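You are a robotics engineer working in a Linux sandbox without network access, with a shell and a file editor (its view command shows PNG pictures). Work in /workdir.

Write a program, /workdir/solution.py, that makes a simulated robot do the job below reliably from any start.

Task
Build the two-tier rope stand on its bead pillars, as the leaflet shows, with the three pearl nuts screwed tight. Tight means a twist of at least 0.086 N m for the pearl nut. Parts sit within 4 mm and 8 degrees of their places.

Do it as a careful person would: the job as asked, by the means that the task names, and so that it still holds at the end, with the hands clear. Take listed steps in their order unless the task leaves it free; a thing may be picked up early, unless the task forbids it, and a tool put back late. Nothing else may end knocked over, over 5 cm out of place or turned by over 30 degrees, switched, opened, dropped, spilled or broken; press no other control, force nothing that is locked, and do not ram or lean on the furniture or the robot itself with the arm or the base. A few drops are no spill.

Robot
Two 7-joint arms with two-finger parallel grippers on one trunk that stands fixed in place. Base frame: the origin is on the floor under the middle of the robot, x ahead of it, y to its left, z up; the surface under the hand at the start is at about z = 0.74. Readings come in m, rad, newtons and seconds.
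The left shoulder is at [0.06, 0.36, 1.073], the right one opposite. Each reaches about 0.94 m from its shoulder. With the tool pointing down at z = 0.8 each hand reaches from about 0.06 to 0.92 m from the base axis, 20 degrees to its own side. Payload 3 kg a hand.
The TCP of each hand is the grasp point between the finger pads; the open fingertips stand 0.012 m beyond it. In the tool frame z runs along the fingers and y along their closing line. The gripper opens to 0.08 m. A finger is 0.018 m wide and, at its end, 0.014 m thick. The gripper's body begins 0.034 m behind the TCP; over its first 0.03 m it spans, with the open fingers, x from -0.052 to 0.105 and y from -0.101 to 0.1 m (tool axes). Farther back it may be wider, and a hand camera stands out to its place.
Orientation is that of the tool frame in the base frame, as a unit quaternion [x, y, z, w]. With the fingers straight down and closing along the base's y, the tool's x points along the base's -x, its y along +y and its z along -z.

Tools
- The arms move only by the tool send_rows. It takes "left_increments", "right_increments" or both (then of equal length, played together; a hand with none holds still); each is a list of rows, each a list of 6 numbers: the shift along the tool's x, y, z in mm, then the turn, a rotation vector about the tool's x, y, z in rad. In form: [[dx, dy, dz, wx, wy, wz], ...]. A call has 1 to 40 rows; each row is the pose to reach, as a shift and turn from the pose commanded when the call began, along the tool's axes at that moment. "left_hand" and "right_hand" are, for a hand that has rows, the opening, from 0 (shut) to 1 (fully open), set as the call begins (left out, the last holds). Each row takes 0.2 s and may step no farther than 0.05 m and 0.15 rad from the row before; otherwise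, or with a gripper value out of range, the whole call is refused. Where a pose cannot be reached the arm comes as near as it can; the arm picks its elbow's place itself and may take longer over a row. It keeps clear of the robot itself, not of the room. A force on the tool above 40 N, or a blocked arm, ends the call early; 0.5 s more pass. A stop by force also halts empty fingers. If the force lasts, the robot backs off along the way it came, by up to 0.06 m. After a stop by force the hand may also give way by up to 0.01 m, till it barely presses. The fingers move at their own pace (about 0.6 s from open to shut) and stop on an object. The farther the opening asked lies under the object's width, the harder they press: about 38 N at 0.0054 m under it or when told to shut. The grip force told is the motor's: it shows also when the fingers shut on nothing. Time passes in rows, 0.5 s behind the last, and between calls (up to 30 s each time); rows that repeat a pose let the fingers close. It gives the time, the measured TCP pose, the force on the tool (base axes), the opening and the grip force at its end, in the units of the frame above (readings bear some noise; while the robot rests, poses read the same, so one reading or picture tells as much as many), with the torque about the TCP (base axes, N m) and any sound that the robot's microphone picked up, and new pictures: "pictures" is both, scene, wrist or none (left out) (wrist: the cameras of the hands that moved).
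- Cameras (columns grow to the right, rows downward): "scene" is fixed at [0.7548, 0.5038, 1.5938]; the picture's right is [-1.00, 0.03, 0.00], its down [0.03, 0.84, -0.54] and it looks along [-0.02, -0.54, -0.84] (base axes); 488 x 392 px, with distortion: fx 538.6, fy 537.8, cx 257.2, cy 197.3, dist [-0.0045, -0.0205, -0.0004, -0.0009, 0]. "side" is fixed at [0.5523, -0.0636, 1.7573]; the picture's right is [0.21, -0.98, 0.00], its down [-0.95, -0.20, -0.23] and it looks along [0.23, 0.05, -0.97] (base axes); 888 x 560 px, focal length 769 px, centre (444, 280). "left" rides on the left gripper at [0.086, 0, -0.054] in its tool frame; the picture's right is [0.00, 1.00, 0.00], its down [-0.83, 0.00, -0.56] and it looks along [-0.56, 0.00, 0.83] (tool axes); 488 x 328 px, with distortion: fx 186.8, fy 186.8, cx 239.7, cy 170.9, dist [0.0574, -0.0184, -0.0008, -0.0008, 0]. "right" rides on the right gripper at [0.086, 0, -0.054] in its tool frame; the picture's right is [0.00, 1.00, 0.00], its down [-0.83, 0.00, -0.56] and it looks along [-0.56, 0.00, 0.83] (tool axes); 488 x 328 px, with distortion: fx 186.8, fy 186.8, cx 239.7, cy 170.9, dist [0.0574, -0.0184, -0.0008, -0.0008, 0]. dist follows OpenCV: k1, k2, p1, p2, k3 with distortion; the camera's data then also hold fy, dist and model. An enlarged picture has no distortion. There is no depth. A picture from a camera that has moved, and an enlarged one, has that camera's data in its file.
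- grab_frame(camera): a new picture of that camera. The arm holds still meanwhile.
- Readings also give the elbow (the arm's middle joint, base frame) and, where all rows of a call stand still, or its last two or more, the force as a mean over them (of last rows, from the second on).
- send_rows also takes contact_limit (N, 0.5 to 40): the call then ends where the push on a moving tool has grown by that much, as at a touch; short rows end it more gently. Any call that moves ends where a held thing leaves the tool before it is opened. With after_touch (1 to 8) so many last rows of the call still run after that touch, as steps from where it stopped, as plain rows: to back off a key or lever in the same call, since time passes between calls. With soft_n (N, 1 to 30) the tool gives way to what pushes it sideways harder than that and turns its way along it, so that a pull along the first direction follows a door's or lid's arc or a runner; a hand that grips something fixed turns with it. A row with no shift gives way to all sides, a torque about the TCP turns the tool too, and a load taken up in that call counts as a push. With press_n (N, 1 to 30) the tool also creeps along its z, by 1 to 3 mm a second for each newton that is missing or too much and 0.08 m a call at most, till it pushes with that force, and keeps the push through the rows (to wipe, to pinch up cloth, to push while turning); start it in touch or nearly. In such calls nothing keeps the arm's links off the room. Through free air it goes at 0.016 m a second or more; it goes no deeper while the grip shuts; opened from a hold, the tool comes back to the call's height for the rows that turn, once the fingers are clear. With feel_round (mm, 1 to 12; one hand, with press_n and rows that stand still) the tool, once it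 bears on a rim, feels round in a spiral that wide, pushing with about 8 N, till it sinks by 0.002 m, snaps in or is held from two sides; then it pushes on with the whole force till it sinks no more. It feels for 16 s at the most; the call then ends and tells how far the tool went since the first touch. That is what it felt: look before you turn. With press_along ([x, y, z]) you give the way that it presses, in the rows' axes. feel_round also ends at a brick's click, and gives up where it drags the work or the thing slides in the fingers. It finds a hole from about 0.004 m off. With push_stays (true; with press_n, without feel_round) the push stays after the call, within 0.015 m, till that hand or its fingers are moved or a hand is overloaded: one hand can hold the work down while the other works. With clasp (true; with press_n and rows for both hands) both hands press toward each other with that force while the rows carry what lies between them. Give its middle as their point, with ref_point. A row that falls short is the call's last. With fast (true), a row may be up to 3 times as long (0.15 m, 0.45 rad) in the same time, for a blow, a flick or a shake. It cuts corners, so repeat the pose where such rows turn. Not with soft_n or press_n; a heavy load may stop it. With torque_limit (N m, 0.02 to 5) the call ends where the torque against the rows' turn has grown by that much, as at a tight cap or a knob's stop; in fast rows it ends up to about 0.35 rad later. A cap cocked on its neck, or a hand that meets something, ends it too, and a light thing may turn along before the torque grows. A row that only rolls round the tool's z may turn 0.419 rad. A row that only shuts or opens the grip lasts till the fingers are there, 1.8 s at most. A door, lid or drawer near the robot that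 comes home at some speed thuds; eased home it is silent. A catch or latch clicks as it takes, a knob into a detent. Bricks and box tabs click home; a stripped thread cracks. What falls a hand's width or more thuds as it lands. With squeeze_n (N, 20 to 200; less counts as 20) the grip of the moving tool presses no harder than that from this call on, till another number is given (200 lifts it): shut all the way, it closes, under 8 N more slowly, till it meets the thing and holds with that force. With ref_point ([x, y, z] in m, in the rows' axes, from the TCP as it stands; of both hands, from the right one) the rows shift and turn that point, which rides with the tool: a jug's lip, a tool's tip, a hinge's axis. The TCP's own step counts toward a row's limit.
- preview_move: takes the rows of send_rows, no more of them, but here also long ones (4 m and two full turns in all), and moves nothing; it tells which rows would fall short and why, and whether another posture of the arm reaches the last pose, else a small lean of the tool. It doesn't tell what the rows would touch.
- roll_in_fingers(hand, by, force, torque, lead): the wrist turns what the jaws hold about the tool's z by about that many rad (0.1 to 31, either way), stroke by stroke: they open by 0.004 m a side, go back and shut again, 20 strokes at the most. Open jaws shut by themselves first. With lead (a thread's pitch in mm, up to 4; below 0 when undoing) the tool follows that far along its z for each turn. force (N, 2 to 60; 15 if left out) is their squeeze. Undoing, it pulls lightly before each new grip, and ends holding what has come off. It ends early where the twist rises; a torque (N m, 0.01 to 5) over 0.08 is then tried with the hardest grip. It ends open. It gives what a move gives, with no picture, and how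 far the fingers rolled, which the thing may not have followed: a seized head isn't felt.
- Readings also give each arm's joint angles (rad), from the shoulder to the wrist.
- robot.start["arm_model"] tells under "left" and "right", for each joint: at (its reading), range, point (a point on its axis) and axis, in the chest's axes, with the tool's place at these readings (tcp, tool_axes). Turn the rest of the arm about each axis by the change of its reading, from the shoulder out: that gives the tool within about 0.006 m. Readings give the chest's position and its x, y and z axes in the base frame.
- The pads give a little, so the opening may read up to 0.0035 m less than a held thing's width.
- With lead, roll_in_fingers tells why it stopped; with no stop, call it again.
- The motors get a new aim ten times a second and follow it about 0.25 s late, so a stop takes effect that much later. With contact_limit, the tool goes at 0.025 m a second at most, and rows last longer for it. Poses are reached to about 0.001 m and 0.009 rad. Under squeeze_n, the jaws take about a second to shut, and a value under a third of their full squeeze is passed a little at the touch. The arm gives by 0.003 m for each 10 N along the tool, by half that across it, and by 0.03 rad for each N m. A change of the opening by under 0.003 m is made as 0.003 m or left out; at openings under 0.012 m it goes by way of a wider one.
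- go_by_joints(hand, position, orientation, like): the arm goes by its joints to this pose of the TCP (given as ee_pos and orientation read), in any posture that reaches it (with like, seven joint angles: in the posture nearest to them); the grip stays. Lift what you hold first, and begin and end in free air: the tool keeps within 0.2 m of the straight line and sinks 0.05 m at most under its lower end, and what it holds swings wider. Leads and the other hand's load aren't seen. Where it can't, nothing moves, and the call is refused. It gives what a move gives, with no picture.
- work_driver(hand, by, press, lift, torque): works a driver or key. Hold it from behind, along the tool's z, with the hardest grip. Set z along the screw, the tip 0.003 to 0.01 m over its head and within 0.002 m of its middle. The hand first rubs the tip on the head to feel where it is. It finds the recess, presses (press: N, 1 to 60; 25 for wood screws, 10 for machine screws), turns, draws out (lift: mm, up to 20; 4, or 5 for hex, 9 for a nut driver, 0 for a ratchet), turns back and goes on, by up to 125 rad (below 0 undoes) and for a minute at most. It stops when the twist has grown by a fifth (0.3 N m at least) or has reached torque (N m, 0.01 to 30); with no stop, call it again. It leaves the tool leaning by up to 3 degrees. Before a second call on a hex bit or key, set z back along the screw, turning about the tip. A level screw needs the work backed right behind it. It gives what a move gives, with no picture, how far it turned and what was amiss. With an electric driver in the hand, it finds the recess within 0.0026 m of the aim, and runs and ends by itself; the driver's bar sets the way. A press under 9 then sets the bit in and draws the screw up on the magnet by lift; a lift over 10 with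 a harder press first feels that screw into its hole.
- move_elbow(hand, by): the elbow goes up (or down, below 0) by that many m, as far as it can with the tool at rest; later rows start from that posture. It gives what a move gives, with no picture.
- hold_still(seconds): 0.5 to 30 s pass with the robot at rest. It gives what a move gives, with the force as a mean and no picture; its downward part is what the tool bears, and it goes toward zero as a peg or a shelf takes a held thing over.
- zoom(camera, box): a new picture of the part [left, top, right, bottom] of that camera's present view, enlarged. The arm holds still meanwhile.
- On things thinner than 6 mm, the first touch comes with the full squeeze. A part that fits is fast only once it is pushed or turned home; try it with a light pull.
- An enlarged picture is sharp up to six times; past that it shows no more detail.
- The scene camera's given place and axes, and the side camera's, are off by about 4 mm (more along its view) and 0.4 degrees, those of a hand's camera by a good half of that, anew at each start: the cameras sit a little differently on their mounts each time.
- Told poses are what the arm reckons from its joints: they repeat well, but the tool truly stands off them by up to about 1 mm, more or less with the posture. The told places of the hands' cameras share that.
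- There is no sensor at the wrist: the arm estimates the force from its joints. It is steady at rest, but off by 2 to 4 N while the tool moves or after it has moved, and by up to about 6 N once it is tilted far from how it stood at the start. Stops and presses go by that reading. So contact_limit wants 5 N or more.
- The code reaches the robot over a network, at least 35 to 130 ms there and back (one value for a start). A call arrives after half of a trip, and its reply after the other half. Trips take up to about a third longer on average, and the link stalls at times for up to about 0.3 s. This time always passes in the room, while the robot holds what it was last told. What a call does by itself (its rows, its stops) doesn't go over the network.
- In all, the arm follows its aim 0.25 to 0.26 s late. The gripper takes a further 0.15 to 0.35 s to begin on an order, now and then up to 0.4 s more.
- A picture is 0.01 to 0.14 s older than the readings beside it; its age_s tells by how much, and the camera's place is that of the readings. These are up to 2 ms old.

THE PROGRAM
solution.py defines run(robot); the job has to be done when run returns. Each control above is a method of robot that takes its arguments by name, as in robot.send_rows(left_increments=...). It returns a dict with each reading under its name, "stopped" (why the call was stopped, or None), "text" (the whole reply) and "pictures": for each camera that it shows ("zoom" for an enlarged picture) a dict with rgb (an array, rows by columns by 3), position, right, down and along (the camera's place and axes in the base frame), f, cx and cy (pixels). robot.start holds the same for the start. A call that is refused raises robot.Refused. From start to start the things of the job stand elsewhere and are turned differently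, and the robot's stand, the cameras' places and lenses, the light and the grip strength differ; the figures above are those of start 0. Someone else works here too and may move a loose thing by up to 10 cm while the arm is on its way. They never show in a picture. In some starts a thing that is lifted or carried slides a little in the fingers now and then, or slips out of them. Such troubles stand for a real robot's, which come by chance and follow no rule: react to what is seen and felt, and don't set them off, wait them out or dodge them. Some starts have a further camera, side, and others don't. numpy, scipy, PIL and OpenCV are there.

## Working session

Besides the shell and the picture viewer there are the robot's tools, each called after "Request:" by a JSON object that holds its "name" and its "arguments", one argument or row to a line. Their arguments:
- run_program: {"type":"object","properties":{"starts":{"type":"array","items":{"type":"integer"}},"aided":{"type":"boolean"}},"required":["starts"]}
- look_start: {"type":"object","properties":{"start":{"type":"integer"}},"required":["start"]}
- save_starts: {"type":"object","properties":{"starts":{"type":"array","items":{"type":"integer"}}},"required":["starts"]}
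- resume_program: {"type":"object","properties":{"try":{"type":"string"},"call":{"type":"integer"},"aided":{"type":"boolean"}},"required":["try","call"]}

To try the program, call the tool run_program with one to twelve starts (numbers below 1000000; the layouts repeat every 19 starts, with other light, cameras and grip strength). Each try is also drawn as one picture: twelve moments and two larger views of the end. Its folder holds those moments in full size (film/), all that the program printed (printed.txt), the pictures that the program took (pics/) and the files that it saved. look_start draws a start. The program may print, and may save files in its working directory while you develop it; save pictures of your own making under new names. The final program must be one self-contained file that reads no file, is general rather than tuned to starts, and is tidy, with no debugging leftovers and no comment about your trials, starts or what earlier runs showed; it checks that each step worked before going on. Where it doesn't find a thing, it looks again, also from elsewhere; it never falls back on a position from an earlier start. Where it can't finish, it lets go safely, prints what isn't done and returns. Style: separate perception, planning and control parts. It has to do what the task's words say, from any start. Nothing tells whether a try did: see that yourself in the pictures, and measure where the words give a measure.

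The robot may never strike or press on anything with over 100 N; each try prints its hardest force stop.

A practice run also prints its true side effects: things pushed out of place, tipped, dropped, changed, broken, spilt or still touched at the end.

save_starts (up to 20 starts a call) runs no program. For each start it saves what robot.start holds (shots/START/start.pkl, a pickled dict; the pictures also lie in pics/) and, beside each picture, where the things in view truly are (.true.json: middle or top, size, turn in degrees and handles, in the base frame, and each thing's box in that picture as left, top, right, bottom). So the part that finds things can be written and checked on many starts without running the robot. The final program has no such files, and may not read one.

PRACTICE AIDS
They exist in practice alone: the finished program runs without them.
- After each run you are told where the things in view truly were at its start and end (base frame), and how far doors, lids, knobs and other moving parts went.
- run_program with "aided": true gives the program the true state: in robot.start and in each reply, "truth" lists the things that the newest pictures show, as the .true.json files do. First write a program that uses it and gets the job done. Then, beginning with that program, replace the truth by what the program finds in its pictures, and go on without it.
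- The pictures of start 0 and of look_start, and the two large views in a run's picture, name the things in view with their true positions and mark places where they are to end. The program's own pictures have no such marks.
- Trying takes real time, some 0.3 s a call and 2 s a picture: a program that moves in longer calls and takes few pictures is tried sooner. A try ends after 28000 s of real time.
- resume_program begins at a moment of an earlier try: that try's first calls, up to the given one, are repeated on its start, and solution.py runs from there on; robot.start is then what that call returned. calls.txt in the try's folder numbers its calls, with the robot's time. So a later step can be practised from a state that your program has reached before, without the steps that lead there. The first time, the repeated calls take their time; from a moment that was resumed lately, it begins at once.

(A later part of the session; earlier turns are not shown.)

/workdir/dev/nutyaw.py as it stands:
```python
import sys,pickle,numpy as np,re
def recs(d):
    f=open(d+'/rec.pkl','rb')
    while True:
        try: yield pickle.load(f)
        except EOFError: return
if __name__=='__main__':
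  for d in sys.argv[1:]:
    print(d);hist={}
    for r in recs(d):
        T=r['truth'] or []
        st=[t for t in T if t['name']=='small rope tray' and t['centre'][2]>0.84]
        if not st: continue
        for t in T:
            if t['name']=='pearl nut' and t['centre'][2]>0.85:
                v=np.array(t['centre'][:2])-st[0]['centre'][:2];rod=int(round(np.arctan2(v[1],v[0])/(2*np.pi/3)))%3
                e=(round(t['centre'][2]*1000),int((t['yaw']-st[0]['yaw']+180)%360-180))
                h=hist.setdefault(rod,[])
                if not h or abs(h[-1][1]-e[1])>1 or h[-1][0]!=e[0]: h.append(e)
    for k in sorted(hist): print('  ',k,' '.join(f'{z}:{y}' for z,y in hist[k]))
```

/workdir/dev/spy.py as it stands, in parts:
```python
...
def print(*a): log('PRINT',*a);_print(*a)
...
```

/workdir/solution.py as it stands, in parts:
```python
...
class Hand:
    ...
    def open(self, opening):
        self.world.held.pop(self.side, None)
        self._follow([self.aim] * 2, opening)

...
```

```bash
cd /workdir; python - <<'E'
import sys;sys.path.insert(0,'dev')
from nutyaw import *
for r in recs('runs/020_start110'):
    if r['n']<440: continue
    T=r['truth'] or []
    if r['pic'].get('dist') is None: continue
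    print(r['n'],[(t['name'][:5],np.round(t['centre'][:2],3).tolist(),t['yaw']) for t in T if t['name'] in('pearl nut','small rope tray','large rope tray')])
E
grep -A12 "nip_up right [01]" runs/020_start110/log.txt | cut -c1-150
```

```text
446 [('large', [0.68, -0.027], -88.0), ('small', [0.68, -0.027], -89.0), ('pearl', [0.685, -0.2], -90.0), ('pearl', [0.657, 0.01], 115.0), ('pearl', [0.724, -0.026], -100.0)]
463 [('large', [0.68, -0.027], -89.0), ('small', [0.68, -0.027], -89.0), ('pearl', [0.685, -0.2], -90.0), ('pearl', [0.657, 0.011], -110.0), ('pearl', [0.724, -0.026], -100.0)]
472 [('large', [0.68, -0.027], -89.0), ('small', [0.68, -0.027], -89.0), ('pearl', [0.657, -0.067], -89.0), ('pearl', [0.657, 0.011], -110.0), ('pearl', [0.724, -0.026], -100.0)]
481 [('large', [0.68, -0.027], -89.0), ('small', [0.68, -0.027], -89.0), ('pearl', [0.658, -0.066], -118.0), ('pearl', [0.657, 0.01], -110.0), ('pearl', [0.724, -0.027], -101.0)]
486 [('large', [0.68, -0.027], -89.0), ('small', [0.68, -0.027], -89.0), ('pearl', [0.658, -0.066], -118.0), ('pearl', [0.657, 0.01], -110.0), ('pearl', [0.724, -0.027], -101.0)]
495 [('large', [0.679, -0.028], -89.0), ('small', [0.679, -0.028], -89.0), ('pearl', [0.657, -0.066], -33.0), ('pearl', [0.656, 0.01], -110.0), ('pearl', [0.723, -0.027], -101.0)]
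504 [('large', [0.678, -0.028], -90.0), ('small', [0.677, -0.029], -90.0), ('pearl', [0.656, -0.067], 52.0), ('pearl', [0.655, 0.01], -111.0), ('pearl', [0.722, -0.028], -101.0)]
513 [('large', [0.677, -0.029], -90.0), ('small', [0.677, -0.029], -91.0), ('pearl', [0.655, -0.067], 137.0), ('pearl', [0.655, 0.009], -111.0), ('pearl', [0.721, -0.03], -102.0)]
522 [('large', [0.676, -0.03], -90.0), ('small', [0.676, -0.03], -91.0), ('pearl', [0.654, -0.068], -139.0), ('pearl', [0.654, 0.008], -111.0), ('pearl', [0.72, -0.03], -102.0)]
531 [('large', [0.675, -0.03], -91.0), ('small', [0.675, -0.03], -91.0), ('pearl', [0.653, -0.068], -54.0), ('pearl', [0.654, 0.008], -111.0), ('pearl', [0.719, -0.03], -102.0)]
540 [('large', [0.674, -0.031], -91.0), ('small', [0.674, -0.031], -91.0), ('pearl', [0.652, -0.068], 31.0), ('pearl', [0.653, 0.008], -112.0), ('pearl', [0.718, -0.031], -102.0)]
549 [('large', [0.674, -0.031], -91.0), ('small', [0.674, -0.031], -91.0), ('pearl', [0.651, -0.069], 115.0), ('pearl', [0.653, 0.008], -112.0), ('pearl', [0.718, -0.032], -103.0)]
566 [('large', [0.674, -0.03], -92.0), ('small', [0.673, -0.03], -93.0), ('pearl', [0.65, -0.068], -119.0), ('pearl', [0.653, 0.008], -107.0), ('pearl', [0.718, -0.032], -104.0)]
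574 [('large', [0.798, -0.056], -95.0), ('small', [0.798, -0.056], -95.0), ('pearl', [0.773, -0.092], -122.0), ('pearl', [0.779, -0.016], -109.0), ('pearl', [0.842, -0.059], -107.0)]
[966] > 348 nip_up right 0
[977]    349 425.0 r [0.7293, -0.0264, 0.8746] w 0.0241 23.4 f [-4.2, -2.4, 10.2] tz -0.09 q [0.0, 1.0, 0.7, 1.3, -0.6, 1.1, -2.9] {'press_n': 10.0, '
[999]    350 427.0 r [0.7295, -0.0255, 0.8744] w 0.0241 22.6 f [-3.5, -0.5, 10.5] tz -0.13 q [0.1, 0.9, 0.5, 1.3, -0.5, 1.1, -2.2] {'press_n': 10.0, '
[1019]    351 429.0 r [0.7301, -0.0248, 0.8742] w 0.0241 22.9 f [-0.9, 0.5, 9.7] tz 0.02 q [0.2, 0.9, 0.4, 1.3, -0.4, 1.0, -1.4] {'press_n': 10.0, 'pu
[1038]    352 431.0 r [0.731, -0.0248, 0.874] w 0.0241 22.8 f [1.2, 1.3, 12.3] tz -0.08 q [0.3, 0.9, 0.3, 1.3, -0.2, 1.0, -0.7] {'press_n': 10.0, 'pus
[1054]    353 433.0 r [0.7314, -0.0254, 0.8738] w 0.0241 23.1 f [1.5, 0.5, 9.1] tz 0.04 q [0.4, 0.9, 0.1, 1.3, -0.1, 1.0, 0.0] {'press_n': 10.0, 'push
[1066]    354 435.5 r [0.7308, -0.026, 0.8729] w 0.0245 19.7 f [0.2, 0.4, 9.8] tz 0.02 q [0.5, 0.9, -0.0, 1.3, 0.0, 1.0, 0.8] {'press_n': 10.0, 'push_
[1072]    355 436.5 r [0.7308, -0.026, 0.8729] w 0.0245 20.0 f [2.9, 1.6, 5.3] tz -0.03 q [0.5, 0.9, -0.0, 1.3, 0.0, 1.0, 0.8] {} 
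[1078]    356 438.3 r [0.7308, -0.026, 0.8728] w 0.0343 0.0 f [-0.3, 0.7, 0.0] tz -0.06 q [0.5, 0.9, -0.0, 1.3, 0.0, 1.0, 0.8] {'right_hand': 0.425} 
[1078]    357 439.4 r [0.7292, -0.0266, 0.8807] w 0.0343 0.1 f [2.2, 0.2, -2.8] tz -0.01 q [0.5, 0.8, -0.0, 1.3, 0.0, 1.0, 0.8] {} 
[1079]    358 440.4 r [0.7294, -0.0265, 0.9114] w 0.0343 0.0 f [1.8, 1.6, -1.9] tz -0.04 q [0.5, 0.8, -0.0, 1.3, 0.0, 1.1, 0.8] {} 
[1079] > 358 fit_part 1
[1079] > 358 pick_up right nut [ 0.6864 -0.2765  0.77  ] tilt 0 [ 0.6864 -0.2765  0.775  10.      0.      0.    ]
--
[1349] > 449 nip_up right 1
[1355]    450 569.4 r [0.6568, 0.0106, 0.8753] w 0.024 23.3 f [-0.7, -3.2, 9.8] tz -0.12 q [0.1, 0.8, 0.6, 1.5, -0.5, 1.0, -2.9] {'press_n': 10.0, 'pu
[1363]    451 571.4 r [0.6568, 0.0108, 0.8751] w 0.024 23.0 f [-0.6, -0.3, 10.7] tz -0.01 q [0.2, 0.8, 0.5, 1.6, -0.4, 0.9, -2.2] {'press_n': 10.0, 'p
[1373]    452 573.4 r [0.657, 0.0109, 0.8748] w 0.024 23.6 f [0.5, -2.4, 8.8] tz 0.01 q [0.3, 0.7, 0.3, 1.6, -0.3, 0.9, -1.4] {'press_n': 10.0, 'push_
[1382]    453 575.4 r [0.6569, 0.0108, 0.8746] w 0.024 23.4 f [0.3, -1.8, 9.4] tz -0.11 q [0.4, 0.7, 0.2, 1.6, -0.2, 0.9, -0.7] {'press_n': 10.0, 'pus
[1392]    454 577.5 r [0.6571, 0.0108, 0.8744] w 0.024 23.0 f [-1.3, -1.5, 11.8] tz 0.01 q [0.5, 0.7, 0.1, 1.6, -0.0, 0.9, 0.0] {'press_n': 10.0, 'pus
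[1404]    455 580.1 r [0.6579, 0.0107, 0.8737] w 0.0243 20.8 f [-0.1, -0.2, 9.7] tz 0.04 q [0.6, 0.7, -0.1, 1.6, 0.1, 0.9, 0.7] {'press_n': 10.0, 'pus
[1414]    456 582.3 r [0.6575, 0.0105, 0.8706] w 0.0241 20.7 f [-0.1, -0.8, 8.0] tz 0.01 q [0.7, 0.7, -0.2, 1.6, 0.2, 0.9, 1.5] {'press_n': 10.0, 'pus
[1419]    457 583.3 r [0.6575, 0.0105, 0.8706] w 0.0241 20.1 f [1.7, 0.2, 4.4] tz -0.03 q [0.7, 0.7, -0.2, 1.6, 0.2, 0.9, 1.5] {} 
[1422]    458 584.8 r [0.6565, 0.01, 0.8684] w 0.0342 0.1 f [0.4, -0.5, -0.8] tz -0.13 q [0.7, 0.7, -0.2, 1.6, 0.2, 0.9, 1.5] {'right_hand': 0.425} 
[1423]    459 585.6 r [0.6561, 0.0108, 0.8808] w 0.0342 0.0 f [2.3, 0.7, -1.9] tz -0.12 q [0.7, 0.7, -0.2, 1.6, 0.2, 0.9, 1.5] {} 
[1424]    460 586.6 r [0.656, 0.0103, 0.9106] w 0.0342 0.0 f [0.4, 0.4, -1.1] tz -0.07 q [0.7, 0.7, -0.2, 1.6, 0.2, 1.0, 1.5] {} 
[1424] > 460 fit_part 2
```

```bash
cd /workdir; grep -h "press_n" runs/020_*/log.txt | grep -v "1.0} *$" | cut -c1-60,170-520 | head; grep -A9 "nip_up right 2" runs/020_start110/log.txt | cut -c1-150; sed -n 345,350p runs/020_start110/calls.txt | cut -c1-200; cat dev/e10.py | head -40
```

```text
[1688] > 552 nip_up right 2
[1692]    553 714.9 r [0.6504, -0.0684, 0.8745] w 0.0243 20.7 f [-4.9, -2.2, 11.2] tz -0.18 q [0.1, 0.6, 0.3, 1.8, -0.3, 0.8, -3.1] {'press_n': 10.0, 
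[1700]    554 716.9 r [0.6506, -0.068, 0.8744] w 0.0243 21.0 f [-4.0, 0.3, 8.9] tz -0.03 q [0.3, 0.6, 0.2, 1.8, -0.2, 0.8, -2.3] {'press_n': 10.0, 'pu
[1709]    555 718.9 r [0.6508, -0.0679, 0.8742] w 0.0243 20.3 f [-4.6, -0.3, 10.6] tz 0.0 q [0.4, 0.6, 0.1, 1.8, -0.1, 0.8, -1.6] {'press_n': 10.0, 'p
[1718]    556 721.0 r [0.6509, -0.0679, 0.8739] w 0.0243 20.0 f [-1.8, -1.1, 9.3] tz -0.05 q [0.5, 0.6, -0.1, 1.8, 0.0, 0.8, -0.8] {'press_n': 10.0, '
[1727]    557 723.0 r [0.6512, -0.0683, 0.8734] w 0.0243 20.4 f [-0.5, -1.4, 10.0] tz 0.0 q [0.6, 0.6, -0.2, 1.8, 0.1, 0.8, -0.1] {'press_n': 10.0, 'p
[1735]    558 725.0 r [0.6512, -0.0681, 0.873] w 0.0245 20.5 f [0.0, 0.0, 7.8] tz 0.02 q [0.7, 0.6, -0.3, 1.8, 0.2, 0.8, 0.6] {'press_n': 10.0, 'push_
[1751]    559 727.1 r [0.6521, -0.0709, 0.8717] w 0.0243 20.8 f [1.4, -4.1, 10.4] tz 0.35 q [0.9, 0.6, -0.5, 1.8, 0.4, 0.8, 1.3] {'press_n': 10.0, 'pu
[1762]    560 728.1 r [0.6516, -0.0708, 0.8717] w 0.0243 20.6 f [3.0, -3.8, 4.4] tz 0.14 q [0.9, 0.6, -0.5, 1.8, 0.4, 0.8, 1.4] {} 
[1778]    561 729.8 r [0.6516, -0.0705, 0.8716] w 0.0343 0.0 f [0.5, 0.9, -1.6] tz -0.07 q [0.9, 0.6, -0.5, 1.8, 0.4, 0.8, 1.4] {'right_hand': 0.425} 
345 420.7 s grab_frame
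346 420.8 s zoom
347 422.1 s send_rows
348 423.8 s send_rows
349 425.0 s send_rows
350 427.0 s send_rows
np.set_printoptions(precision=2,suppress=True,linewidth=200)
LOG=open('log.txt','w')
def run(robot):
    W=World(0.749);H={s:Hand(robot,s,W) for s in('left','right')}
    def show(tag,r,side,ref):
        p=r['pictures'].get(side) if r.get('pictures') else None;out=[tag,r.get('time')]
        if side+'_ee_pos' in r:
            e=np.array(r[side+'_ee_pos']);out+=['ee-goal',(e-ref[:3])*1000]
        if p:
            C=np.array([p['right'],p['down'],p['along']]).T;N=np.array([[0,1,0],[-0.8269,0,-0.5623],[-0.5623,0,0.8269]]).T;A=C@N.T
            t=p['position']-A@[0.086,0,-0.054];out+=['cam-goal',(t-ref[:3])*1000,'rot',Rotation.from_matrix(attitude(ref).T@A).as_rotvec()*1000]
            if side+'_ee_pos' in r: out+=['mount',(p['position']-e)@A*1000]
        print(*out,file=LOG,flush=True)
    for side,y,sg in(('left',0.25,-1),('right',-0.25,1)):
        h=H[side]
        for k,(x,z,yaw) in enumerate([(0.65,0.93,0),(0.72,0.9,1.6*sg),(0.72,0.88,1.6*sg),(0.66,0.9,3*sg)]):
            g=make_pose([x,y,z],yaw);h.move(g);print(side,g,'miss',h.miss*1000,file=LOG)
            r=robot.grab_frame(camera=side);show('grab',r,side,g)
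            if k==0: print(r.keys(),r['text'],file=LOG)
            show('grab',robot.grab_frame(camera=side),side,g)
            for i in range(3): show('still',robot.send_rows(**{side+'_increments':[[0]*6]},pictures='wrist'),side,g)
            show('hold',robot.hold_still(seconds=2),side,g)
            show('grab',robot.grab_frame(camera=side),side,g)
```

```bash
cd /workdir; cat > dev/n0.py <<'E'
import numpy as np,time
LOG=open('log.txt','w')
def log(*a): print(*a,file=LOG,flush=True)
class R:
    def __init__(s,r): s.r=r;s.turn=0
    def spin(s,a,rate=0.12,dz=0,**o):
        n=max(int(abs(a)/rate)+2,4);sh=np.linspace(0,1,n)[1:,None];s.turn+=a
        return s.r.send_rows(right_increments=(sh*[0,0,dz,0,0,a]).tolist(),**o)
    def show(s,tag,r,pic=True):
        out=[tag,round(np.degrees(s.turn)),r['right_ee_pos'],'w',r['right_width'],r['right_grasp_force'],'f',r['right_wrist_force'],'t',r['right_wrist_torque'],r['stopped'] or '',[l for l in r['text'].split('\n') if 'heard' in l] or '']
        if pic:
            T=s.r.grab_frame(camera='right')['truth']
            out+=[[(t['name'][:5],t['yaw'],t['tilt']) for t in T if t['name'] in('pearl nut','small rope tray','large rope tray')]]
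        log(*out)
P=dict(press_n=10,push_stays=True)
E
cat > dev/n1.py <<'E'
def run(robot):
    s=R(robot)
    s.show('press',s.spin(0,**P))
    for i in range(4): s.show('nip',s.spin(0.8,**P),i==3)
    for i in range(12): s.show('nip',s.spin(0.14,**P))
    s.show('let',robot.send_rows(right_increments=[[0,0,-3,0,0,0]]*2))
    s.show('open',robot.send_rows(right_increments=[[0]*6]*2,right_hand=0.425))
    s.show('up',robot.send_rows(right_increments=[[0,0,-12,0,0,0]]*2))
    for i in range(3): s.show('wait',robot.hold_still(seconds=3))
E
cat dev/n0.py dev/n1.py > solution.py
```

```text
(no output)
```

Request:
{"name": "resume_program", "arguments": {
  "try": "020_start110",
  "call": 552,
  "aided": true
}}

```text
start 110: the program ran to its end; ended at 755 s after 43 calls; force stops 0; side effects: tt nut is still touched; picture: runs/021_start110/film.png
truly, at the start (base frame, m): large rope tray middle [0.8, -0.05, 0.801], turned -90.0 degrees; small rope tray middle [0.82, -0.265, 0.76], turned -90.0 degrees; pillar bead middle [0.865, 0.11, 0.762], turned -90.0 degrees; pillar bead middle [0.795, 0.18, 0.762], turned -90.0 degrees; pillar bead middle [0.725, 0.25, 0.762], turned -90.0 degrees; pillar pearl middle [0.795, 0.11, 0.762], turned -90.0 degrees; pillar pearl middle [0.725, 0.18, 0.762], turned -90.0 degrees; pillar pearl middle [0.865, 0.25, 0.762], turned -90.0 degrees; pillar bead middle [0.725, 0.11, 0.762], turned -90.0 degrees; pillar bead middle [0.865, 0.18, 0.762], turned -90.0 degrees; pillar bead middle [0.795, 0.25, 0.762], turned -90.0 degrees; pearl nut middle [0.685, -0.2, 0.767], turned -90.0 degrees; pearl nut middle [0.685, -0.275, 0.767], turned -90.0 degrees; pearl nut middle [0.685, -0.35, 0.767], turned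 -90.0 degrees; brown work board middle [0.755, -0.05, 0.744], turned -90.0 degrees
truly, at the end (base frame, m): large rope tray middle [0.671, -0.036, 0.801], turned -93.0 degrees; small rope tray middle [0.671, -0.036, 0.848], turned -93.0 degrees; pillar bead middle [0.647, -0.074, 0.824], turned -88.0 degrees; pillar bead middle [0.714, -0.038, 0.824], turned -92.0 degrees; pillar bead middle [0.715, -0.038, 0.772], turned -92.0 degrees; pillar pearl middle [0.651, 0.003, 0.798], turned -95.0 degrees; pillar pearl middle [0.715, -0.037, 0.798], turned -99.0 degrees; pillar pearl middle [0.647, -0.073, 0.798], turned -92.0 degrees; pillar bead middle [0.651, 0.002, 0.772], turned -96.0 degrees; pillar bead middle [0.65, 0.003, 0.824], turned -86.0 degrees; pillar bead middle [0.648, -0.073, 0.772], turned -92.0 degrees; pearl nut middle [0.647, -0.073, 0.861], turned -133.0 degrees; pearl nut middle [0.651, 0.003, 0.861], turned -113.0 degrees; pearl nut middle [0.715, -0.038, 0.861], turned -104.0 degrees; brown work board middle [0.755, -0.05, 0.744], turned -90.0 degrees; leaflet middle [1.068, -0.021, 0.873], turned -86.0 degrees
```

```bash
cd /workdir; cat runs/021_start110/log.txt | sed "s/('large', //; s/('small', //; s/('pearl', //g" | cut -c1-230
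```

```text
press 0 [0.6504, -0.0682, 0.8744] w 0.0243 20.4 f [-4.9, -2.2, 11.2] t [-0.07, -0.18, -0.18]   [-91.0, 0), -92.0, 0), 116.0, 0), -112.0, 0), -103.0, 0)]
nip 46 [0.6506, -0.0681, 0.8742] w 0.0243 20.7 f [-3.4, -0.2, 9.8] t [-0.02, 0.04, -0.03]  
nip 92 [0.6508, -0.068, 0.874] w 0.0243 20.5 f [-3.7, -0.6, 10.4] t [-0.18, -0.01, -0.03]  
nip 138 [0.6509, -0.068, 0.8738] w 0.0243 20.8 f [-1.3, -1.3, 9.6] t [-0.02, -0.18, -0.07]  
nip 183 [0.651, -0.068, 0.8736] w 0.0243 19.9 f [-1.4, -1.9, 10.9] t [0.07, -0.13, 0.04]   [-91.0, 0), -92.0, 0), -68.0, 0), -112.0, 0), -103.0, 0)]
nip 191 [0.6511, -0.068, 0.8735] w 0.0243 19.9 f [-1.0, 0.3, 10.3] t [0.03, -0.09, -0.1]   [-91.0, 0), -92.0, 0), -76.0, 0), -112.0, 0), -103.0, 0)]
nip 199 [0.6511, -0.068, 0.8735] w 0.0243 20.5 f [0.7, -0.2, 9.5] t [-0.09, -0.04, -0.08]   [-91.0, 0), -92.0, 0), -84.0, 0), -112.0, 0), -103.0, 0)]
nip 207 [0.6511, -0.068, 0.8734] w 0.0243 20.4 f [0.7, -0.6, 9.6] t [-0.1, -0.11, -0.04]   [-91.0, 0), -92.0, 0), -92.0, 0), -112.0, 0), -103.0, 0)]
nip 215 [0.6511, -0.068, 0.8734] w 0.0243 21.4 f [-0.8, -0.6, 10.0] t [0.01, -0.24, 0.03]   [-91.0, 0), -92.0, 0), -100.0, 0), -112.0, 0), -103.0, 0)]
nip 223 [0.6513, -0.068, 0.873] w 0.0245 21.0 f [0.7, -0.9, 8.7] t [-0.04, 0.05, -0.05]   [-91.0, 0), -92.0, 0), -104.0, 0), -112.0, 0), -103.0, 0)]
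nip 231 [0.6518, -0.0682, 0.8725] w 0.0245 20.7 f [0.4, -0.6, 8.7] t [-0.13, 0.13, 0.06]   [-91.0, 0), -92.0, 0), -104.0, 0), -112.0, 0), -103.0, 0)]
nip 239 [0.6523, -0.0686, 0.8722] w 0.0243 20.2 f [-1.9, -1.2, 10.2] t [-0.01, -0.06, 0.15]   [-91.0, 0), -92.0, 0), -105.0, 0), -112.0, 0), -103.0, 0)]
nip 248 [0.6522, -0.0687, 0.872] w 0.0245 20.5 f [-1.5, -3.0, 10.3] t [-0.06, -0.03, 0.14]   [-91.0, 0), -92.0, 0), -109.0, 0), -112.0, 0), -103.0, 0)]
nip 256 [0.6521, -0.0687, 0.8707] w 0.0245 21.0 f [-0.4, -0.9, 9.4] t [-0.08, -0.15, -0.03]   [-91.0, 0), -92.0, 0), -111.0, 0), -112.0, 0), -103.0, 0)]
nip 264 [0.652, -0.0688, 0.8706] w 0.0245 20.9 f [-0.2, -3.7, 9.5] t [0.11, -0.13, 0.12]   [-91.0, 0), -92.0, 0), -119.0, 0), -112.0, 0), -103.0, 0)]
nip 272 [0.6517, -0.0688, 0.8705] w 0.0245 21.1 f [1.7, -1.8, 9.5] t [0.03, 0.08, 0.07]   [-91.0, 0), -92.0, 0), -127.0, 0), -112.0, 0), -103.0, 0)]
nip 280 [0.6512, -0.0687, 0.8702] w 0.0245 20.8 f [-0.4, -1.9, 8.1] t [0.11, -0.12, 0.07]   [-92.0, 0), -92.0, 0), -132.0, 0), -112.0, 0), -103.0, 0)]
let 280 [0.6512, -0.0687, 0.8701] w 0.0245 20.6 f [2.0, -0.8, 4.0] t [0.12, -0.15, 0.03]   [-92.0, 0), -92.0, 0), -132.0, 0), -112.0, 0), -103.0, 0)]
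open 280 [0.6511, -0.0686, 0.8701] w 0.0343 0.0 f [0.1, -0.1, -0.9] t [0.18, -0.14, -0.04]   [-93.0, 0), -94.0, 0), -134.0, 0), -114.0, 0), -105.0, 0)]
up 280 [0.6509, -0.0691, 0.8796] w 0.0345 0.3 f [-1.1, 0.7, -1.6] t [-0.23, -0.17, -0.08]   [-93.0, 0), -93.0, 0), -133.0, 0), -113.0, 0), -104.0, 0)]
wait 280 [0.6508, -0.0692, 0.8792] w 0.0343 0.1 f [-0.4, 1.0, -1.5] t [-0.24, -0.17, -0.08]   [-93.0, 0), -93.0, 0), -133.0, 0), -113.0, 0), -104.0, 0)]
wait 280 [0.6508, -0.0692, 0.8792] w 0.0343 0.0 f [-0.6, 1.1, -1.4] t [-0.23, -0.2, -0.08]   [-93.0, 0), -93.0, 0), -133.0, 0), -113.0, 0), -104.0, 0)]
wait 280 [0.6508, -0.0692, 0.8792] w 0.0343 0.1 f [-0.6, 1.0, -1.4] t [-0.24, -0.19, -0.08]   [-93.0, 0), -93.0, 0), -133.0, 0), -113.0, 0), -104.0, 0)]
```

```bash
cd /workdir; cat > dev/n2.py <<'E'
def run(robot):
    s=R(robot);P['press_n']=12
    s.show('grip',robot.send_rows(right_increments=[[0]*6]*2,right_hand=0,squeeze_n=200),False)
    s.show('press',s.spin(0,**P))
    for i in range(3): s.show('nip',s.spin(1.0,**P),i==2)
    for k in range(11):
        ts=[]
        for i in range(6): r=s.spin(np.radians(2),**P);ts.append(r['right_wrist_torque'][2])
        s.show(f'{np.mean(ts):.2f} {ts}',r)
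        if r['right_ee_pos'][2]<0.8712 or np.mean(ts)>0.45: break
    s.show('let',robot.send_rows(right_increments=[[0,0,-3,0,0,0]]*2))
    s.show('open',robot.send_rows(right_increments=[[0]*6]*2,right_hand=0.425))
    s.show('up',robot.send_rows(right_increments=[[0,0,-2,0,0,0]]*2),False)
    s.show('grip',robot.send_rows(right_increments=[[0]*6]*2,right_hand=0,squeeze_n=200),False)
    s.show('press',s.spin(0,**P))
    for k in range(9):
        ts=[]
        for i in range(6): r=s.spin(-np.radians(2),**P);ts.append(r['right_wrist_torque'][2])
        s.show(f'{np.mean(ts):.2f} {ts}',r)
E
cat dev/n0.py dev/n2.py > solution.py
```

```text
(no output)
```

Request:
{"name": "resume_program", "arguments": {
  "try": "020_start110",
  "call": 552,
  "aided": true
}}

```text
start 110: the program ran to its end; ended at 871 s after 148 calls; force stops 0; side effects: tt nut is still touched; picture: runs/022_start110/film.png
truly, at the start (base frame, m): large rope tray middle [0.8, -0.05, 0.801], turned -90.0 degrees; small rope tray middle [0.82, -0.265, 0.76], turned -90.0 degrees; pillar bead middle [0.865, 0.11, 0.762], turned -90.0 degrees; pillar bead middle [0.795, 0.18, 0.762], turned -90.0 degrees; pillar bead middle [0.725, 0.25, 0.762], turned -90.0 degrees; pillar pearl middle [0.795, 0.11, 0.762], turned -90.0 degrees; pillar pearl middle [0.725, 0.18, 0.762], turned -90.0 degrees; pillar pearl middle [0.865, 0.25, 0.762], turned -90.0 degrees; pillar bead middle [0.725, 0.11, 0.762], turned -90.0 degrees; pillar bead middle [0.865, 0.18, 0.762], turned -90.0 degrees; pillar bead middle [0.795, 0.25, 0.762], turned -90.0 degrees; pearl nut middle [0.685, -0.2, 0.767], turned -90.0 degrees; pearl nut middle [0.685, -0.275, 0.767], turned -90.0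 degrees; pearl nut middle [0.685, -0.35, 0.767], turned -90.0 degrees; brown work board middle [0.755, -0.05, 0.744], turned -90.0 degrees
truly, at the end (base frame, m): large rope tray middle [0.682, -0.034, 0.801], turned -98.0 degrees; small rope tray middle [0.681, -0.033, 0.848], turned -99.0 degrees; pillar bead middle [0.725, -0.04, 0.772], turned -97.0 degrees; pillar pearl middle [0.665, 0.007, 0.798], turned -101.0 degrees; pillar pearl middle [0.725, -0.039, 0.798], turned -105.0 degrees; pillar pearl middle [0.654, -0.068, 0.798], turned -98.0 degrees; pillar bead middle [0.665, 0.007, 0.772], turned -101.0 degrees; pillar bead middle [0.665, 0.008, 0.824], turned -91.0 degrees; pillar bead middle [0.655, -0.068, 0.772], turned -98.0 degrees; pearl nut middle [0.655, -0.068, 0.861], turned -81.0 degrees; pearl nut middle [0.665, 0.007, 0.861], turned -113.0 degrees; pearl nut middle [0.725, -0.04, 0.861], turned -109.0 degrees; brown work board middle [0.755, -0.05, 0.744], turned -90.0 degrees; leaflet middle [1.068, -0.021, 0.873], turned -86.0 degrees
```

```bash
cd /workdir; cat runs/022_start110/log.txt | sed "s/('large', //; s/('small', //; s/('pearl', //g; s/, 0)//g; s/ t \[[^]]*\]//" | cut -c1-230
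```

```text
grip 0 [0.6504, -0.0683, 0.8745] w 0.024 33.1 f [-0.4, 0.2, -0.3]  
press 0 [0.6505, -0.0683, 0.8744] w 0.0238 32.9 f [-5.7, -2.9, 13.1]   [-91.0, -92.0, 116.0, -112.0, -103.0]
nip 57 [0.6506, -0.068, 0.8742] w 0.0235 32.3 f [-3.8, -2.0, 12.7]  
nip 115 [0.6509, -0.0679, 0.874] w 0.0235 32.3 f [-1.6, -0.9, 10.7]  
nip 172 [0.651, -0.068, 0.874] w 0.0235 31.7 f [-1.4, -1.6, 11.3]   [-91.0, -92.0, -56.0, -112.0, -103.0]
-0.14 [-0.15, -0.21, -0.15, -0.11, -0.16, -0.08] 184 [0.6513, -0.0679, 0.8739] w 0.0236 32.2 f [-2.5, -1.2, 13.3]   [-91.0, -92.0, -68.0, -112.0, -103.0]
-0.00 [-0.05, 0.05, 0.05, -0.09, -0.03, 0.04] 196 [0.6517, -0.0677, 0.8738] w 0.0236 32.7 f [-0.8, -2.3, 12.4]   [-91.0, -92.0, -80.0, -112.0, -103.0]
-0.03 [-0.07, -0.03, -0.04, -0.11, -0.01, 0.08] 208 [0.6517, -0.0676, 0.8738] w 0.0236 32.9 f [-2.1, -2.9, 12.8]   [-91.0, -92.0, -92.0, -112.0, -103.0]
0.07 [0.09, 0.09, -0.01, 0.06, 0.07, 0.11] 220 [0.6517, -0.0676, 0.8736] w 0.0236 32.9 f [0.9, -1.0, 12.4]   [-91.0, -92.0, -103.0, -112.0, -103.0]
0.18 [0.11, 0.12, 0.18, 0.18, 0.26, 0.2] 232 [0.6518, -0.0675, 0.8733] w 0.0241 34.5 f [-1.6, 1.1, 13.1]   [-92.0, -92.0, -111.0, -112.0, -103.0]
0.12 [0.27, 0.14, 0.02, 0.01, 0.14, 0.16] 244 [0.6517, -0.0675, 0.8724] w 0.0241 33.5 f [-0.4, -1.0, 12.1]   [-92.0, -92.0, -112.0, -112.0, -103.0]
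0.24 [0.2, 0.16, 0.29, 0.27, 0.27, 0.27] 256 [0.6517, -0.0677, 0.872] w 0.0241 35.1 f [-0.5, -0.2, 13.2]   [-92.0, -92.0, -117.0, -113.0, -104.0]
0.21 [0.09, 0.09, 0.4, 0.14, 0.27, 0.27] 268 [0.6519, -0.0682, 0.8716] w 0.0241 34.2 f [1.3, 1.6, 10.6]   [-93.0, -94.0, -129.0, -109.0, -104.0]
0.30 [0.3, 0.2, 0.37, 0.32, 0.34, 0.27] 280 [0.6523, -0.0697, 0.8714] w 0.024 34.5 f [0.6, -3.4, 12.9]   [-97.0, -98.0, -141.0, -113.0, -109.0]
0.29 [0.27, 0.25, 0.39, 0.28, 0.32, 0.26] 292 [0.6518, -0.0697, 0.8704] w 0.024 33.4 f [-0.6, -2.8, 12.6]   [-99.0, -100.0, -148.0, -114.0, -110.0]
let 292 [0.6518, -0.0696, 0.8704] w 0.024 33.7 f [1.5, -1.9, 7.0]   [-99.0, -100.0, -148.0, -114.0, -110.0]
open 292 [0.6519, -0.0696, 0.8704] w 0.0337 0.0 f [1.5, -0.1, 0.2]   [-100.0, -100.0, -149.0, -115.0, -111.0]
up 292 [0.6509, -0.0691, 0.8683] w 0.0337 0.0 f [3.2, 0.5, 0.0]  
grip 292 [0.6508, -0.0691, 0.8679] w 0.024 35.2 f [-0.1, 0.5, -0.6]  
press 292 [0.651, -0.0691, 0.8679] w 0.0238 35.1 f [-4.3, -1.7, 12.6]   [-99.0, -100.0, -149.0, -114.0, -110.0]
-0.31 [-0.23, -0.21, -0.23, -0.38, -0.34, -0.47] 280 [0.6511, -0.068, 0.8675] w 0.024 34.6 f [-4.0, 2.8, 12.7]   [-99.0, -100.0, -148.0, -114.0, -110.0]
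-0.41 [-0.34, -0.43, -0.5, -0.39, -0.4, -0.41] 268 [0.651, -0.0679, 0.8666] w 0.0241 34.8 f [-4.0, -0.9, 13.0]   [-99.0, -99.0, -146.0, -114.0, -110.0]
-0.33 [-0.5, -0.47, -0.32, -0.18, -0.22, -0.26] 256 [0.6509, -0.0678, 0.8661] w 0.0241 35.2 f [-2.1, -0.9, 10.9]   [-99.0, -99.0, -145.0, -113.0, -109.0]
-0.39 [-0.34, -0.39, -0.52, -0.46, -0.5, -0.1] 244 [0.6512, -0.0683, 0.8652] w 0.024 34.8 f [-3.3, 0.1, 11.2]   [-98.0, -99.0, -142.0, -113.0, -109.0]
-0.21 [-0.16, -0.15, -0.07, -0.26, -0.33, -0.3] 232 [0.6514, -0.0685, 0.8651] w 0.024 34.9 f [-2.5, -1.7, 11.6]   [-98.0, -99.0, -130.0, -113.0, -109.0]
-0.22 [-0.25, -0.24, -0.2, -0.13, -0.21, -0.27] 220 [0.6516, -0.0688, 0.865] w 0.024 35.2 f [-2.5, -0.4, 11.8]   [-98.0, -99.0, -118.0, -113.0, -109.0]
-0.25 [-0.14, -0.37, -0.34, -0.24, -0.24, -0.16] 208 [0.6517, -0.069, 0.8651] w 0.024 35.2 f [-3.0, -2.4, 12.8]   [-98.0, -99.0, -106.0, -113.0, -109.0]
-0.15 [-0.22, -0.14, -0.13, -0.11, -0.11, -0.19] 196 [0.652, -0.069, 0.8651] w 0.024 34.8 f [-1.8, -3.7, 11.9]   [-98.0, -99.0, -94.0, -113.0, -109.0]
-0.11 [-0.15, -0.19, -0.12, -0.09, -0.04, -0.05] 184 [0.6523, -0.0691, 0.865] w 0.024 34.5 f [1.7, -1.0, 10.8]   [-98.0, -99.0, -81.0, -113.0, -109.0]
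```

```bash
cd /workdir; for d in runs/00[6-9]_* runs/01[0-3]_*; do echo "== $d $(ls $d | tr '\n' ' ') $(cat $d/log.txt $d/printed.txt 2>/dev/null | wc -l)"; done; head -c 2500 dev/e9.py; echo; echo ----; tail -40 runs/013_start8/log.txt | cut -c1-220
```

```text
== runs/006_start8 b0.pkl b0.png b1.pkl b1.png b2.pkl b2.png b3.pkl b3.png b4.pkl b4.png b5.pkl b5.png b6.pkl b6.png b7.pkl b7.png b8.pkl b8.png bz0.pkl bz0.png bz1.pkl bz1.png bz2.pkl bz2.png bz3.pkl bz3.png bz4.pkl bz4.png bz5.pkl bz5.png bz6.pkl bz6.png bz7.pkl bz7.png bz8.pkl bz8.png calls.txt film film.png log.txt pics printed.txt solution.py  109
== runs/007_start8 b5.pkl b5.png b6.pkl b6.png b7.pkl b7.png b8.pkl b8.png bz5.pkl bz5.png bz6.pkl bz6.png bz7.pkl bz7.png bz8.pkl bz8.png calls.txt film film.png log.txt p5.pkl p5.png p6.pkl p6.png p7.pkl p7.png p8.pkl p8.png pics printed.txt solution.py stack.pkl stack.png t0.pkl t0.png t1.pkl t1.png t2.pkl t2.png tray.pkl tray.png  58
== runs/008_start8 calls.txt end.pkl end.png film film.png log.txt n0.pkl n0.png nz0.pkl nz0.png nz1.pkl nz1.png nz2.pkl nz2.png nz3.pkl nz3.png nz4.pkl nz4.png nz5.pkl nz5.png nz6.pkl nz6.png pics printed.txt solution.py  31
== runs/009_start8 calls.txt end.pkl end.png film film.png log.txt n0.pkl n0.png nz0.pkl nz0.png nz1.pkl nz1.png nz2.pkl nz2.png nz3.pkl nz3.png nz4.pkl nz4.png nz5.pkl nz5.png nz6.pkl nz6.png pics printed.txt solution.py  31
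== runs/010_start8 calls.txt film film.png log.txt pics printed.txt solution.py  53
== runs/011_start8 calls.txt film film.png log.txt pics printed.txt solution.py  96
== runs/012_start8 calls.txt film film.png log.txt pics printed.txt solution.py  54
== runs/013_start8 calls.txt film film.png log.txt pics printed.txt solution.py  120
def tl(r): log('   TRUTH',[(t['name'][:5],t['centre'],t['yaw']) for t in r['truth'] if ('nut' in t['name'] or 'large' in t['name']) and t['centre'][2]>0.8])
def roll(A,a,n=1,dz=0,hold=0,**kw):
    rows=[[0,0,dz*k/n,0,0,a*k/n] for k in range(1,n+1)];rows+=[rows[-1]]*hold
    r=A.r.send_rows(right_increments=rows,**kw);A.take(r)
    A.cp=A.cp+A.cR[:,2]*dz/1000;A.cR=A.cR@Rot.from_rotvec([0,0,a]).as_matrix();A.show(r)
    if r['stopped']:
        y=Rot.from_matrix(A.cR.T@A.R).as_rotvec()[2];A.cR=A.cR@Rot.from_rotvec([0,0,y]).as_matrix()
    return r
def yaw(R): return np.degrees(np.arctan2(-R.R[1,0],-R.R[0,0]))
def back(R,P,sq,to=100):
    R.go(R.cp+[0,0,0.005],hand=0.42,hold=2);R.go(R.cp+[0,0,0.008]);R.sync();R.go(P+[0,0,0.008],ori(yaw(R),0))
    n=np.radians((to-yaw(R)+180)%360-180);roll(R,-n,int(np.ceil(abs(n)/0.4))+1);R.sync();R.go(P,ori(to,0));R.go(hand=0,hold=1,squeeze_n=sq)
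def tw(R,a,n,lim,tag):
    y0=yaw(R);log(tag,a,lim)
    rows=[[0]*6]*3+[[0,0,0,0,0,a*k/n] for k in range(1,n+1)]
    kw={'torque_limit':lim} if lim else {}
    r=R.r.send_rows(right_increments=rows,press_n=10,pictures='scene',**kw);R.take(r);R.show(r);tl(r)
    log('   turned',round(np.radians((y0-yaw(R)+180)%360-180),3));R.cR=ori(yaw(R),0);return r['stopped']
def run(robot):
    R=Arm(robot,'right');P=np.array([0.678,-0.073,0.875])
    back(R,P,20)
    for lim in [0.14,0.18,0.22,0.26]:
        if not tw(R,0.25,5,lim,'FWD'): break
    back(R,P,60)
    for lim in [0.08,0.12,0.16,0.2,0.25,0.3]:
        if not tw(R,-0.25,5,lim,'REV'): break
    tw(R,-1.2,3,None,'UNDO')
    back(R,P,20,170)
    tw(R,3.2,8,0.12,'FAST')
    back(R,P,60)
    for lim in [0.08,0.12,0.16,0.2,0.25,0.3]:
        if not tw(R,-0.25,5,lim,'REV'): break
    tw(R,-0.8,2,None,'UNDO')
    back(R,P,20,170)
    tw(R,3.2,8,0.12,'FAST');tw(R,0.25,5,0.15,'CONF');tw(R,0.1,3,None,'NIP')
    back(R,P,60)
    for lim in [0.08,0.12,0.16,0.2,0.25,0.3]:
        if not tw(R,-0.25,5,lim,'REV'): break

----
REV -0.25 0.16
right wall 319 t 472.9 p [ 0.6781 -0.0731  0.8748] err [ 0.1 -0.1 -0.2] [  3.  -3. 241.] f [-5.4 -3.  11. ] tq [ 0.12  0.18 -0.16] w 0.0239 29.1 q [0.101, 0.675, 0.387, 1.667, -0.316, 0.857, -1.398] None ["right joints a
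   TRUTH [('large', [0.7, -0.036, 0.801], -89.0), ('pearl', [0.678, -0.074, 0.861], -168.0)]
   turned -0.241
UNDO -0.8 None
right wall 329 t 474.7 p [ 0.6781 -0.0732  0.8749] err [ 0.1 -0.2 -0.1] [ -2.  -6. 801.] f [-4.6 -2.4 11.8] tq [0.05 0.06 0.1 ] w 0.0239 28.9 q [-0.016, 0.712, 0.529, 1.663, -0.443, 0.881, -2.126] None ["right joints all
   TRUTH [('large', [0.7, -0.036, 0.801], -89.0), ('pearl', [0.678, -0.074, 0.861], -123.0)]
   turned -0.801
right wall 337 t 476.0 p [ 0.678  -0.0732  0.8738] err [ 0.  -0.2 -6.2] [4. 1. 0.] f [-0.5  0.   0. ] tq [ 0.19 -0.07  0.02] w 0.0339 0.0 q [-0.017, 0.717, 0.532, 1.658, -0.438, 0.888, -2.131] None ["right joints allow a
right wall 338 t 476.8 p [ 0.678 -0.073  0.882] err [ 0.  0. -6.] [ 4. -1.  0.] f [ 0.7 -0.5  0.5] tq [ 0.27  0.14 -0.16] w 0.0339 0.0 q [-0.021, 0.703, 0.538, 1.658, -0.431, 0.901, -2.135] None ["right joints allow a tu
right wall 339 t 477.6 p [ 0.6783 -0.073   0.8829] err [ 0.3  0.  -0.1] [ 4. -1. -0.] f [ 0.9 -0.8  0.6] tq [ 0.28  0.27 -0.23] w 0.0339 0.0 q [-0.021, 0.702, 0.539, 1.658, -0.429, 0.902, -2.135] None ["right joints allo
right wall 340 t 478.7 p [ 0.6783 -0.0729  0.8832] err [0.3 0.1 0.2] [4. 2. 2.] f [-0.1 -0.7 -0.1] tq [ 0.44 -0.07 -0.16] w 0.0339 0.0 q [-0.042, 0.71, 0.565, 1.656, -0.454, 0.909, -2.274] None ["right joints allow a tur
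right wall 340 t 479.5 p [ 0.6781 -0.0728  0.8749] err [ 0.1  0.2 -0.1] [-6. -3.  2.] f [-0.4 -0.6  2.1] tq [ 0.2  -0.07  0.08] w 0.0339 0.1 q [-0.03, 0.723, 0.553, 1.655, -0.468, 0.899, -2.262] None ["right joints allow
right wall 350 t 481.6 p [ 0.6782 -0.0733  0.8744] err [ 0.2 -0.3 -0.6] [-4. -2.  2.] f [ 0.  -0.9  1.3] tq [ 0.23 -0.12 -0.12] w 0.0244 17.5 q [-0.033, 0.723, 0.553, 1.656, -0.466, 0.899, -2.262] None ["right joints all
FAST 3.2 0.12
right wall 364 t 483.3 p [ 0.678  -0.0736  0.8743] err [ 0.  -0.6 -0.7] [  -4.   -4. -165.] f [-1.7  0.2  1.1] tq [ 0.37 -0.13 -0.01] w 0.0244 17.3 q [-0.009, 0.712, 0.524, 1.66, -0.443, 0.888, -2.108] stopped in row 5 (
   TRUTH [('large', [0.699, -0.036, 0.801], -89.0), ('pearl', [0.678, -0.074, 0.861], -132.0)]
   turned 0.167
CONF 0.25 0.15
right wall 377 t 485.5 p [ 0.6781 -0.0735  0.8742] err [ 0.1 -0.5 -0.8] [  -5.   -7. -257.] f [-4.8 -4.4 11. ] tq [ 0.22 -0.04 -0.04] w 0.0244 17.3 q [0.03, 0.7, 0.476, 1.662, -0.405, 0.878, -1.873] None ["right joints a
   TRUTH [('large', [0.7, -0.036, 0.801], -89.0), ('pearl', [0.678, -0.074, 0.861], -147.0)]
   turned 0.257
NIP 0.1 None
right wall 387 t 487.3 p [ 0.6783 -0.0734  0.8742] err [ 0.3 -0.4 -0.8] [ -6.  -6. -97.] f [-4.5 -3.7 11.2] tq [ 0.23 -0.02 -0.03] w 0.0244 16.7 q [0.044, 0.695, 0.459, 1.662, -0.389, 0.874, -1.784] None ["right joints a
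   TRUTH [('large', [0.7, -0.036, 0.801], -89.0), ('pearl', [0.679, -0.074, 0.861], -152.0)]
   turned 0.097
right wall 390 t 488.6 p [ 0.6785 -0.0731  0.8732] err [ 0.5 -0.1 -6.8] [-6. -6. -0.] f [ 0.7 -0.7 -0.5] tq [ 0.33  0.04 -0.08] w 0.0335 0.0 q [0.044, 0.696, 0.459, 1.662, -0.391, 0.873, -1.784] None ["right joints allow
right wall 391 t 489.4 p [ 0.6784 -0.0735  0.8814] err [ 0.4 -0.5 -6.6] [-6. -6. -0.] f [-0.4 -1.3 -0.1] tq [ 0.27 -0.05 -0.09] w 0.0335 0.1 q [0.04, 0.682, 0.464, 1.663, -0.384, 0.885, -1.787] None ["right joints allow 
right wall 391 t 490.3 p [ 0.6777 -0.073   0.8835] err [-0.3  0.   0.5] [-3.  3. -0.] f [-0.8 -1.4 -0.5] tq [ 0.28 -0.31  0.13] w 0.0335 0.1 q [0.037, 0.681, 0.469, 1.66, -0.377, 0.895, -1.792] None ["right joints allow 
right wall 392 t 491.5 p [ 0.6782 -0.0729  0.8832] err [0.2 0.1 0.2] [ 7.  2. -6.] f [ 0.8 -0.8 -0.1] tq [0.15 0.08 0.05] w 0.0335 0.1 q [0.134, 0.653, 0.349, 1.667, -0.267, 0.869, -1.15] None ["right joints allow a turn
right wall 393 t 492.3 p [ 0.6781 -0.0731  0.8749] err [ 0.1 -0.1 -0.1] [-3.  5. -0.] f [-0.2 -0.3  0.7] tq [0.18 0.   0.17] w 0.0335 0.1 q [0.141, 0.668, 0.342, 1.66, -0.278, 0.866, -1.147] None ["right joints allow a t
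right wall 397 t 493.8 p [ 0.6782 -0.0731  0.8749] err [ 0.2 -0.1 -0.1] [-7. -5. -0.] f [ 0.6 -0.5  0.5] tq [ 0.08 -0.1   0.11] w 0.0241 29.5 q [0.145, 0.665, 0.339, 1.667, -0.284, 0.857, -1.141] None ["right joints allo
REV -0.25 0.08
right wall 407 t 495.6 p [ 0.6782 -0.0731  0.8749] err [ 0.2 -0.1 -0.1] [-4. -2. 92.] f [ 0.  -2.3  1.7] tq [ 0.27 -0.01 -0.1 ] w 0.0241 29.4 q [0.129, 0.668, 0.356, 1.667, -0.297, 0.857, -1.227] stopped in row 6 (right 
   TRUTH [('large', [0.7, -0.036, 0.801], -89.0), ('pearl', [0.678, -0.074, 0.861], -147.0)]
   turned -0.092
REV -0.25 0.12
right wall 419 t 497.9 p [ 0.6782 -0.0731  0.8749] err [ 0.2 -0.1 -0.1] [ -4.  -5. 254.] f [-3.7 -3.1 10.6] tq [ 0.16  0.21 -0.08] w 0.0241 28.5 q [0.093, 0.679, 0.401, 1.665, -0.337, 0.864, -1.457] None ["right joints a
   TRUTH [('large', [0.7, -0.036, 0.801], -89.0), ('pearl', [0.678, -0.074, 0.861], -133.0)]
   turned -0.254
```

```bash
cd /workdir; cat > dev/n3.py <<'E'
def run(robot):
    s=R(robot);Z=[[0]*6]*2
    def go(dz,**o): return robot.send_rows(right_increments=[[0,0,dz,0,0,0]]*2,**o)
    def steps(n,**p):
        for k in range(n):
            ts=[]
            for i in range(3): r=s.spin(np.radians(3.33),**p);ts.append(r['right_wrist_torque'][2])
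            s.show(f'{np.mean(ts):.2f} {ts}',r)
            if 'crack' in r['text']: break
    s.show('free',s.spin(3.2,rate=0.4),False)
    s.show('open',go(0,right_hand=0.425),False);go(-10)
    s.show('back',s.spin(-np.radians(68),rate=0.4),False)
    s.show('down',go(15.5),False)
    s.show('grip',go(0,right_hand=0,squeeze_n=25),False)
    s.show('press',s.spin(0,**P));steps(7,**P)
    s.show('let',go(-3),False);s.show('open',go(0,right_hand=0.425));go(-16)
    s.show('back',s.spin(-np.radians(70),rate=0.4),False)
    s.show('down',go(16),False)
    s.show('grip',go(0,right_hand=0,squeeze_n=200),False)
    Q=dict(press_n=26,push_stays=True)
    s.show('press',s.spin(0,**Q));steps(7,**Q)
    s.show('let',go(-8),False);s.show('open',go(0,right_hand=0.425));go(-30)
E
cat dev/n0.py dev/n3.py > solution.py
```

```text
(no output)
```

Request:
{"name": "resume_program", "arguments": {
  "try": "020_start110",
  "call": 552,
  "aided": true
}}

```text
start 110: the program ran to its end; ended at 790 s after 77 calls; force stops 0; side effects: none; picture: runs/023_start110/film.png
truly, at the start (base frame, m): large rope tray middle [0.8, -0.05, 0.801], turned -90.0 degrees; small rope tray middle [0.82, -0.265, 0.76], turned -90.0 degrees; pillar bead middle [0.865, 0.11, 0.762], turned -90.0 degrees; pillar bead middle [0.795, 0.18, 0.762], turned -90.0 degrees; pillar bead middle [0.725, 0.25, 0.762], turned -90.0 degrees; pillar pearl middle [0.795, 0.11, 0.762], turned -90.0 degrees; pillar pearl middle [0.725, 0.18, 0.762], turned -90.0 degrees; pillar pearl middle [0.865, 0.25, 0.762], turned -90.0 degrees; pillar bead middle [0.725, 0.11, 0.762], turned -90.0 degrees; pillar bead middle [0.865, 0.18, 0.762], turned -90.0 degrees; pillar bead middle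 [0.795, 0.25, 0.762], turned -90.0 degrees; pearl nut middle [0.685, -0.2, 0.767], turned -90.0 degrees; pearl nut middle [0.685, -0.275, 0.767], turned -90.0 degrees; pearl nut middle [0.685, -0.35, 0.767], turned -90.0 degrees; brown work board middle [0.755, -0.05, 0.744], turned -90.0 degrees
truly, at the end (base frame, m): large rope tray middle [0.676, -0.031, 0.801], turned -93.0 degrees; small rope tray middle [0.676, -0.031, 0.848], turned -93.0 degrees; pillar bead middle [0.72, -0.033, 0.772], turned -92.0 degrees; pillar pearl middle [0.656, 0.009, 0.798], turned -96.0 degrees; pillar pearl middle [0.719, -0.032, 0.798], turned -100.0 degrees; pillar pearl middle [0.652, -0.068, 0.798], turned -92.0 degrees; pillar bead middle [0.656, 0.008, 0.772], turned -96.0 degrees; pillar bead middle [0.655, 0.009, 0.824], turned -86.0 degrees; pillar bead middle [0.652, -0.067, 0.772], turned -92.0 degrees; pearl nut middle [0.652, -0.068, 0.861], turned -134.0 degrees; pearl nut middle [0.656, 0.009, 0.861], turned -114.0 degrees; pearl nut middle [0.72, -0.033, 0.861], turned -104.0 degrees; brown work board middle [0.755, -0.05, 0.744], turned -90.0 degrees; leaflet middle [1.068, -0.021, 0.873], turned -86.0 degrees
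```

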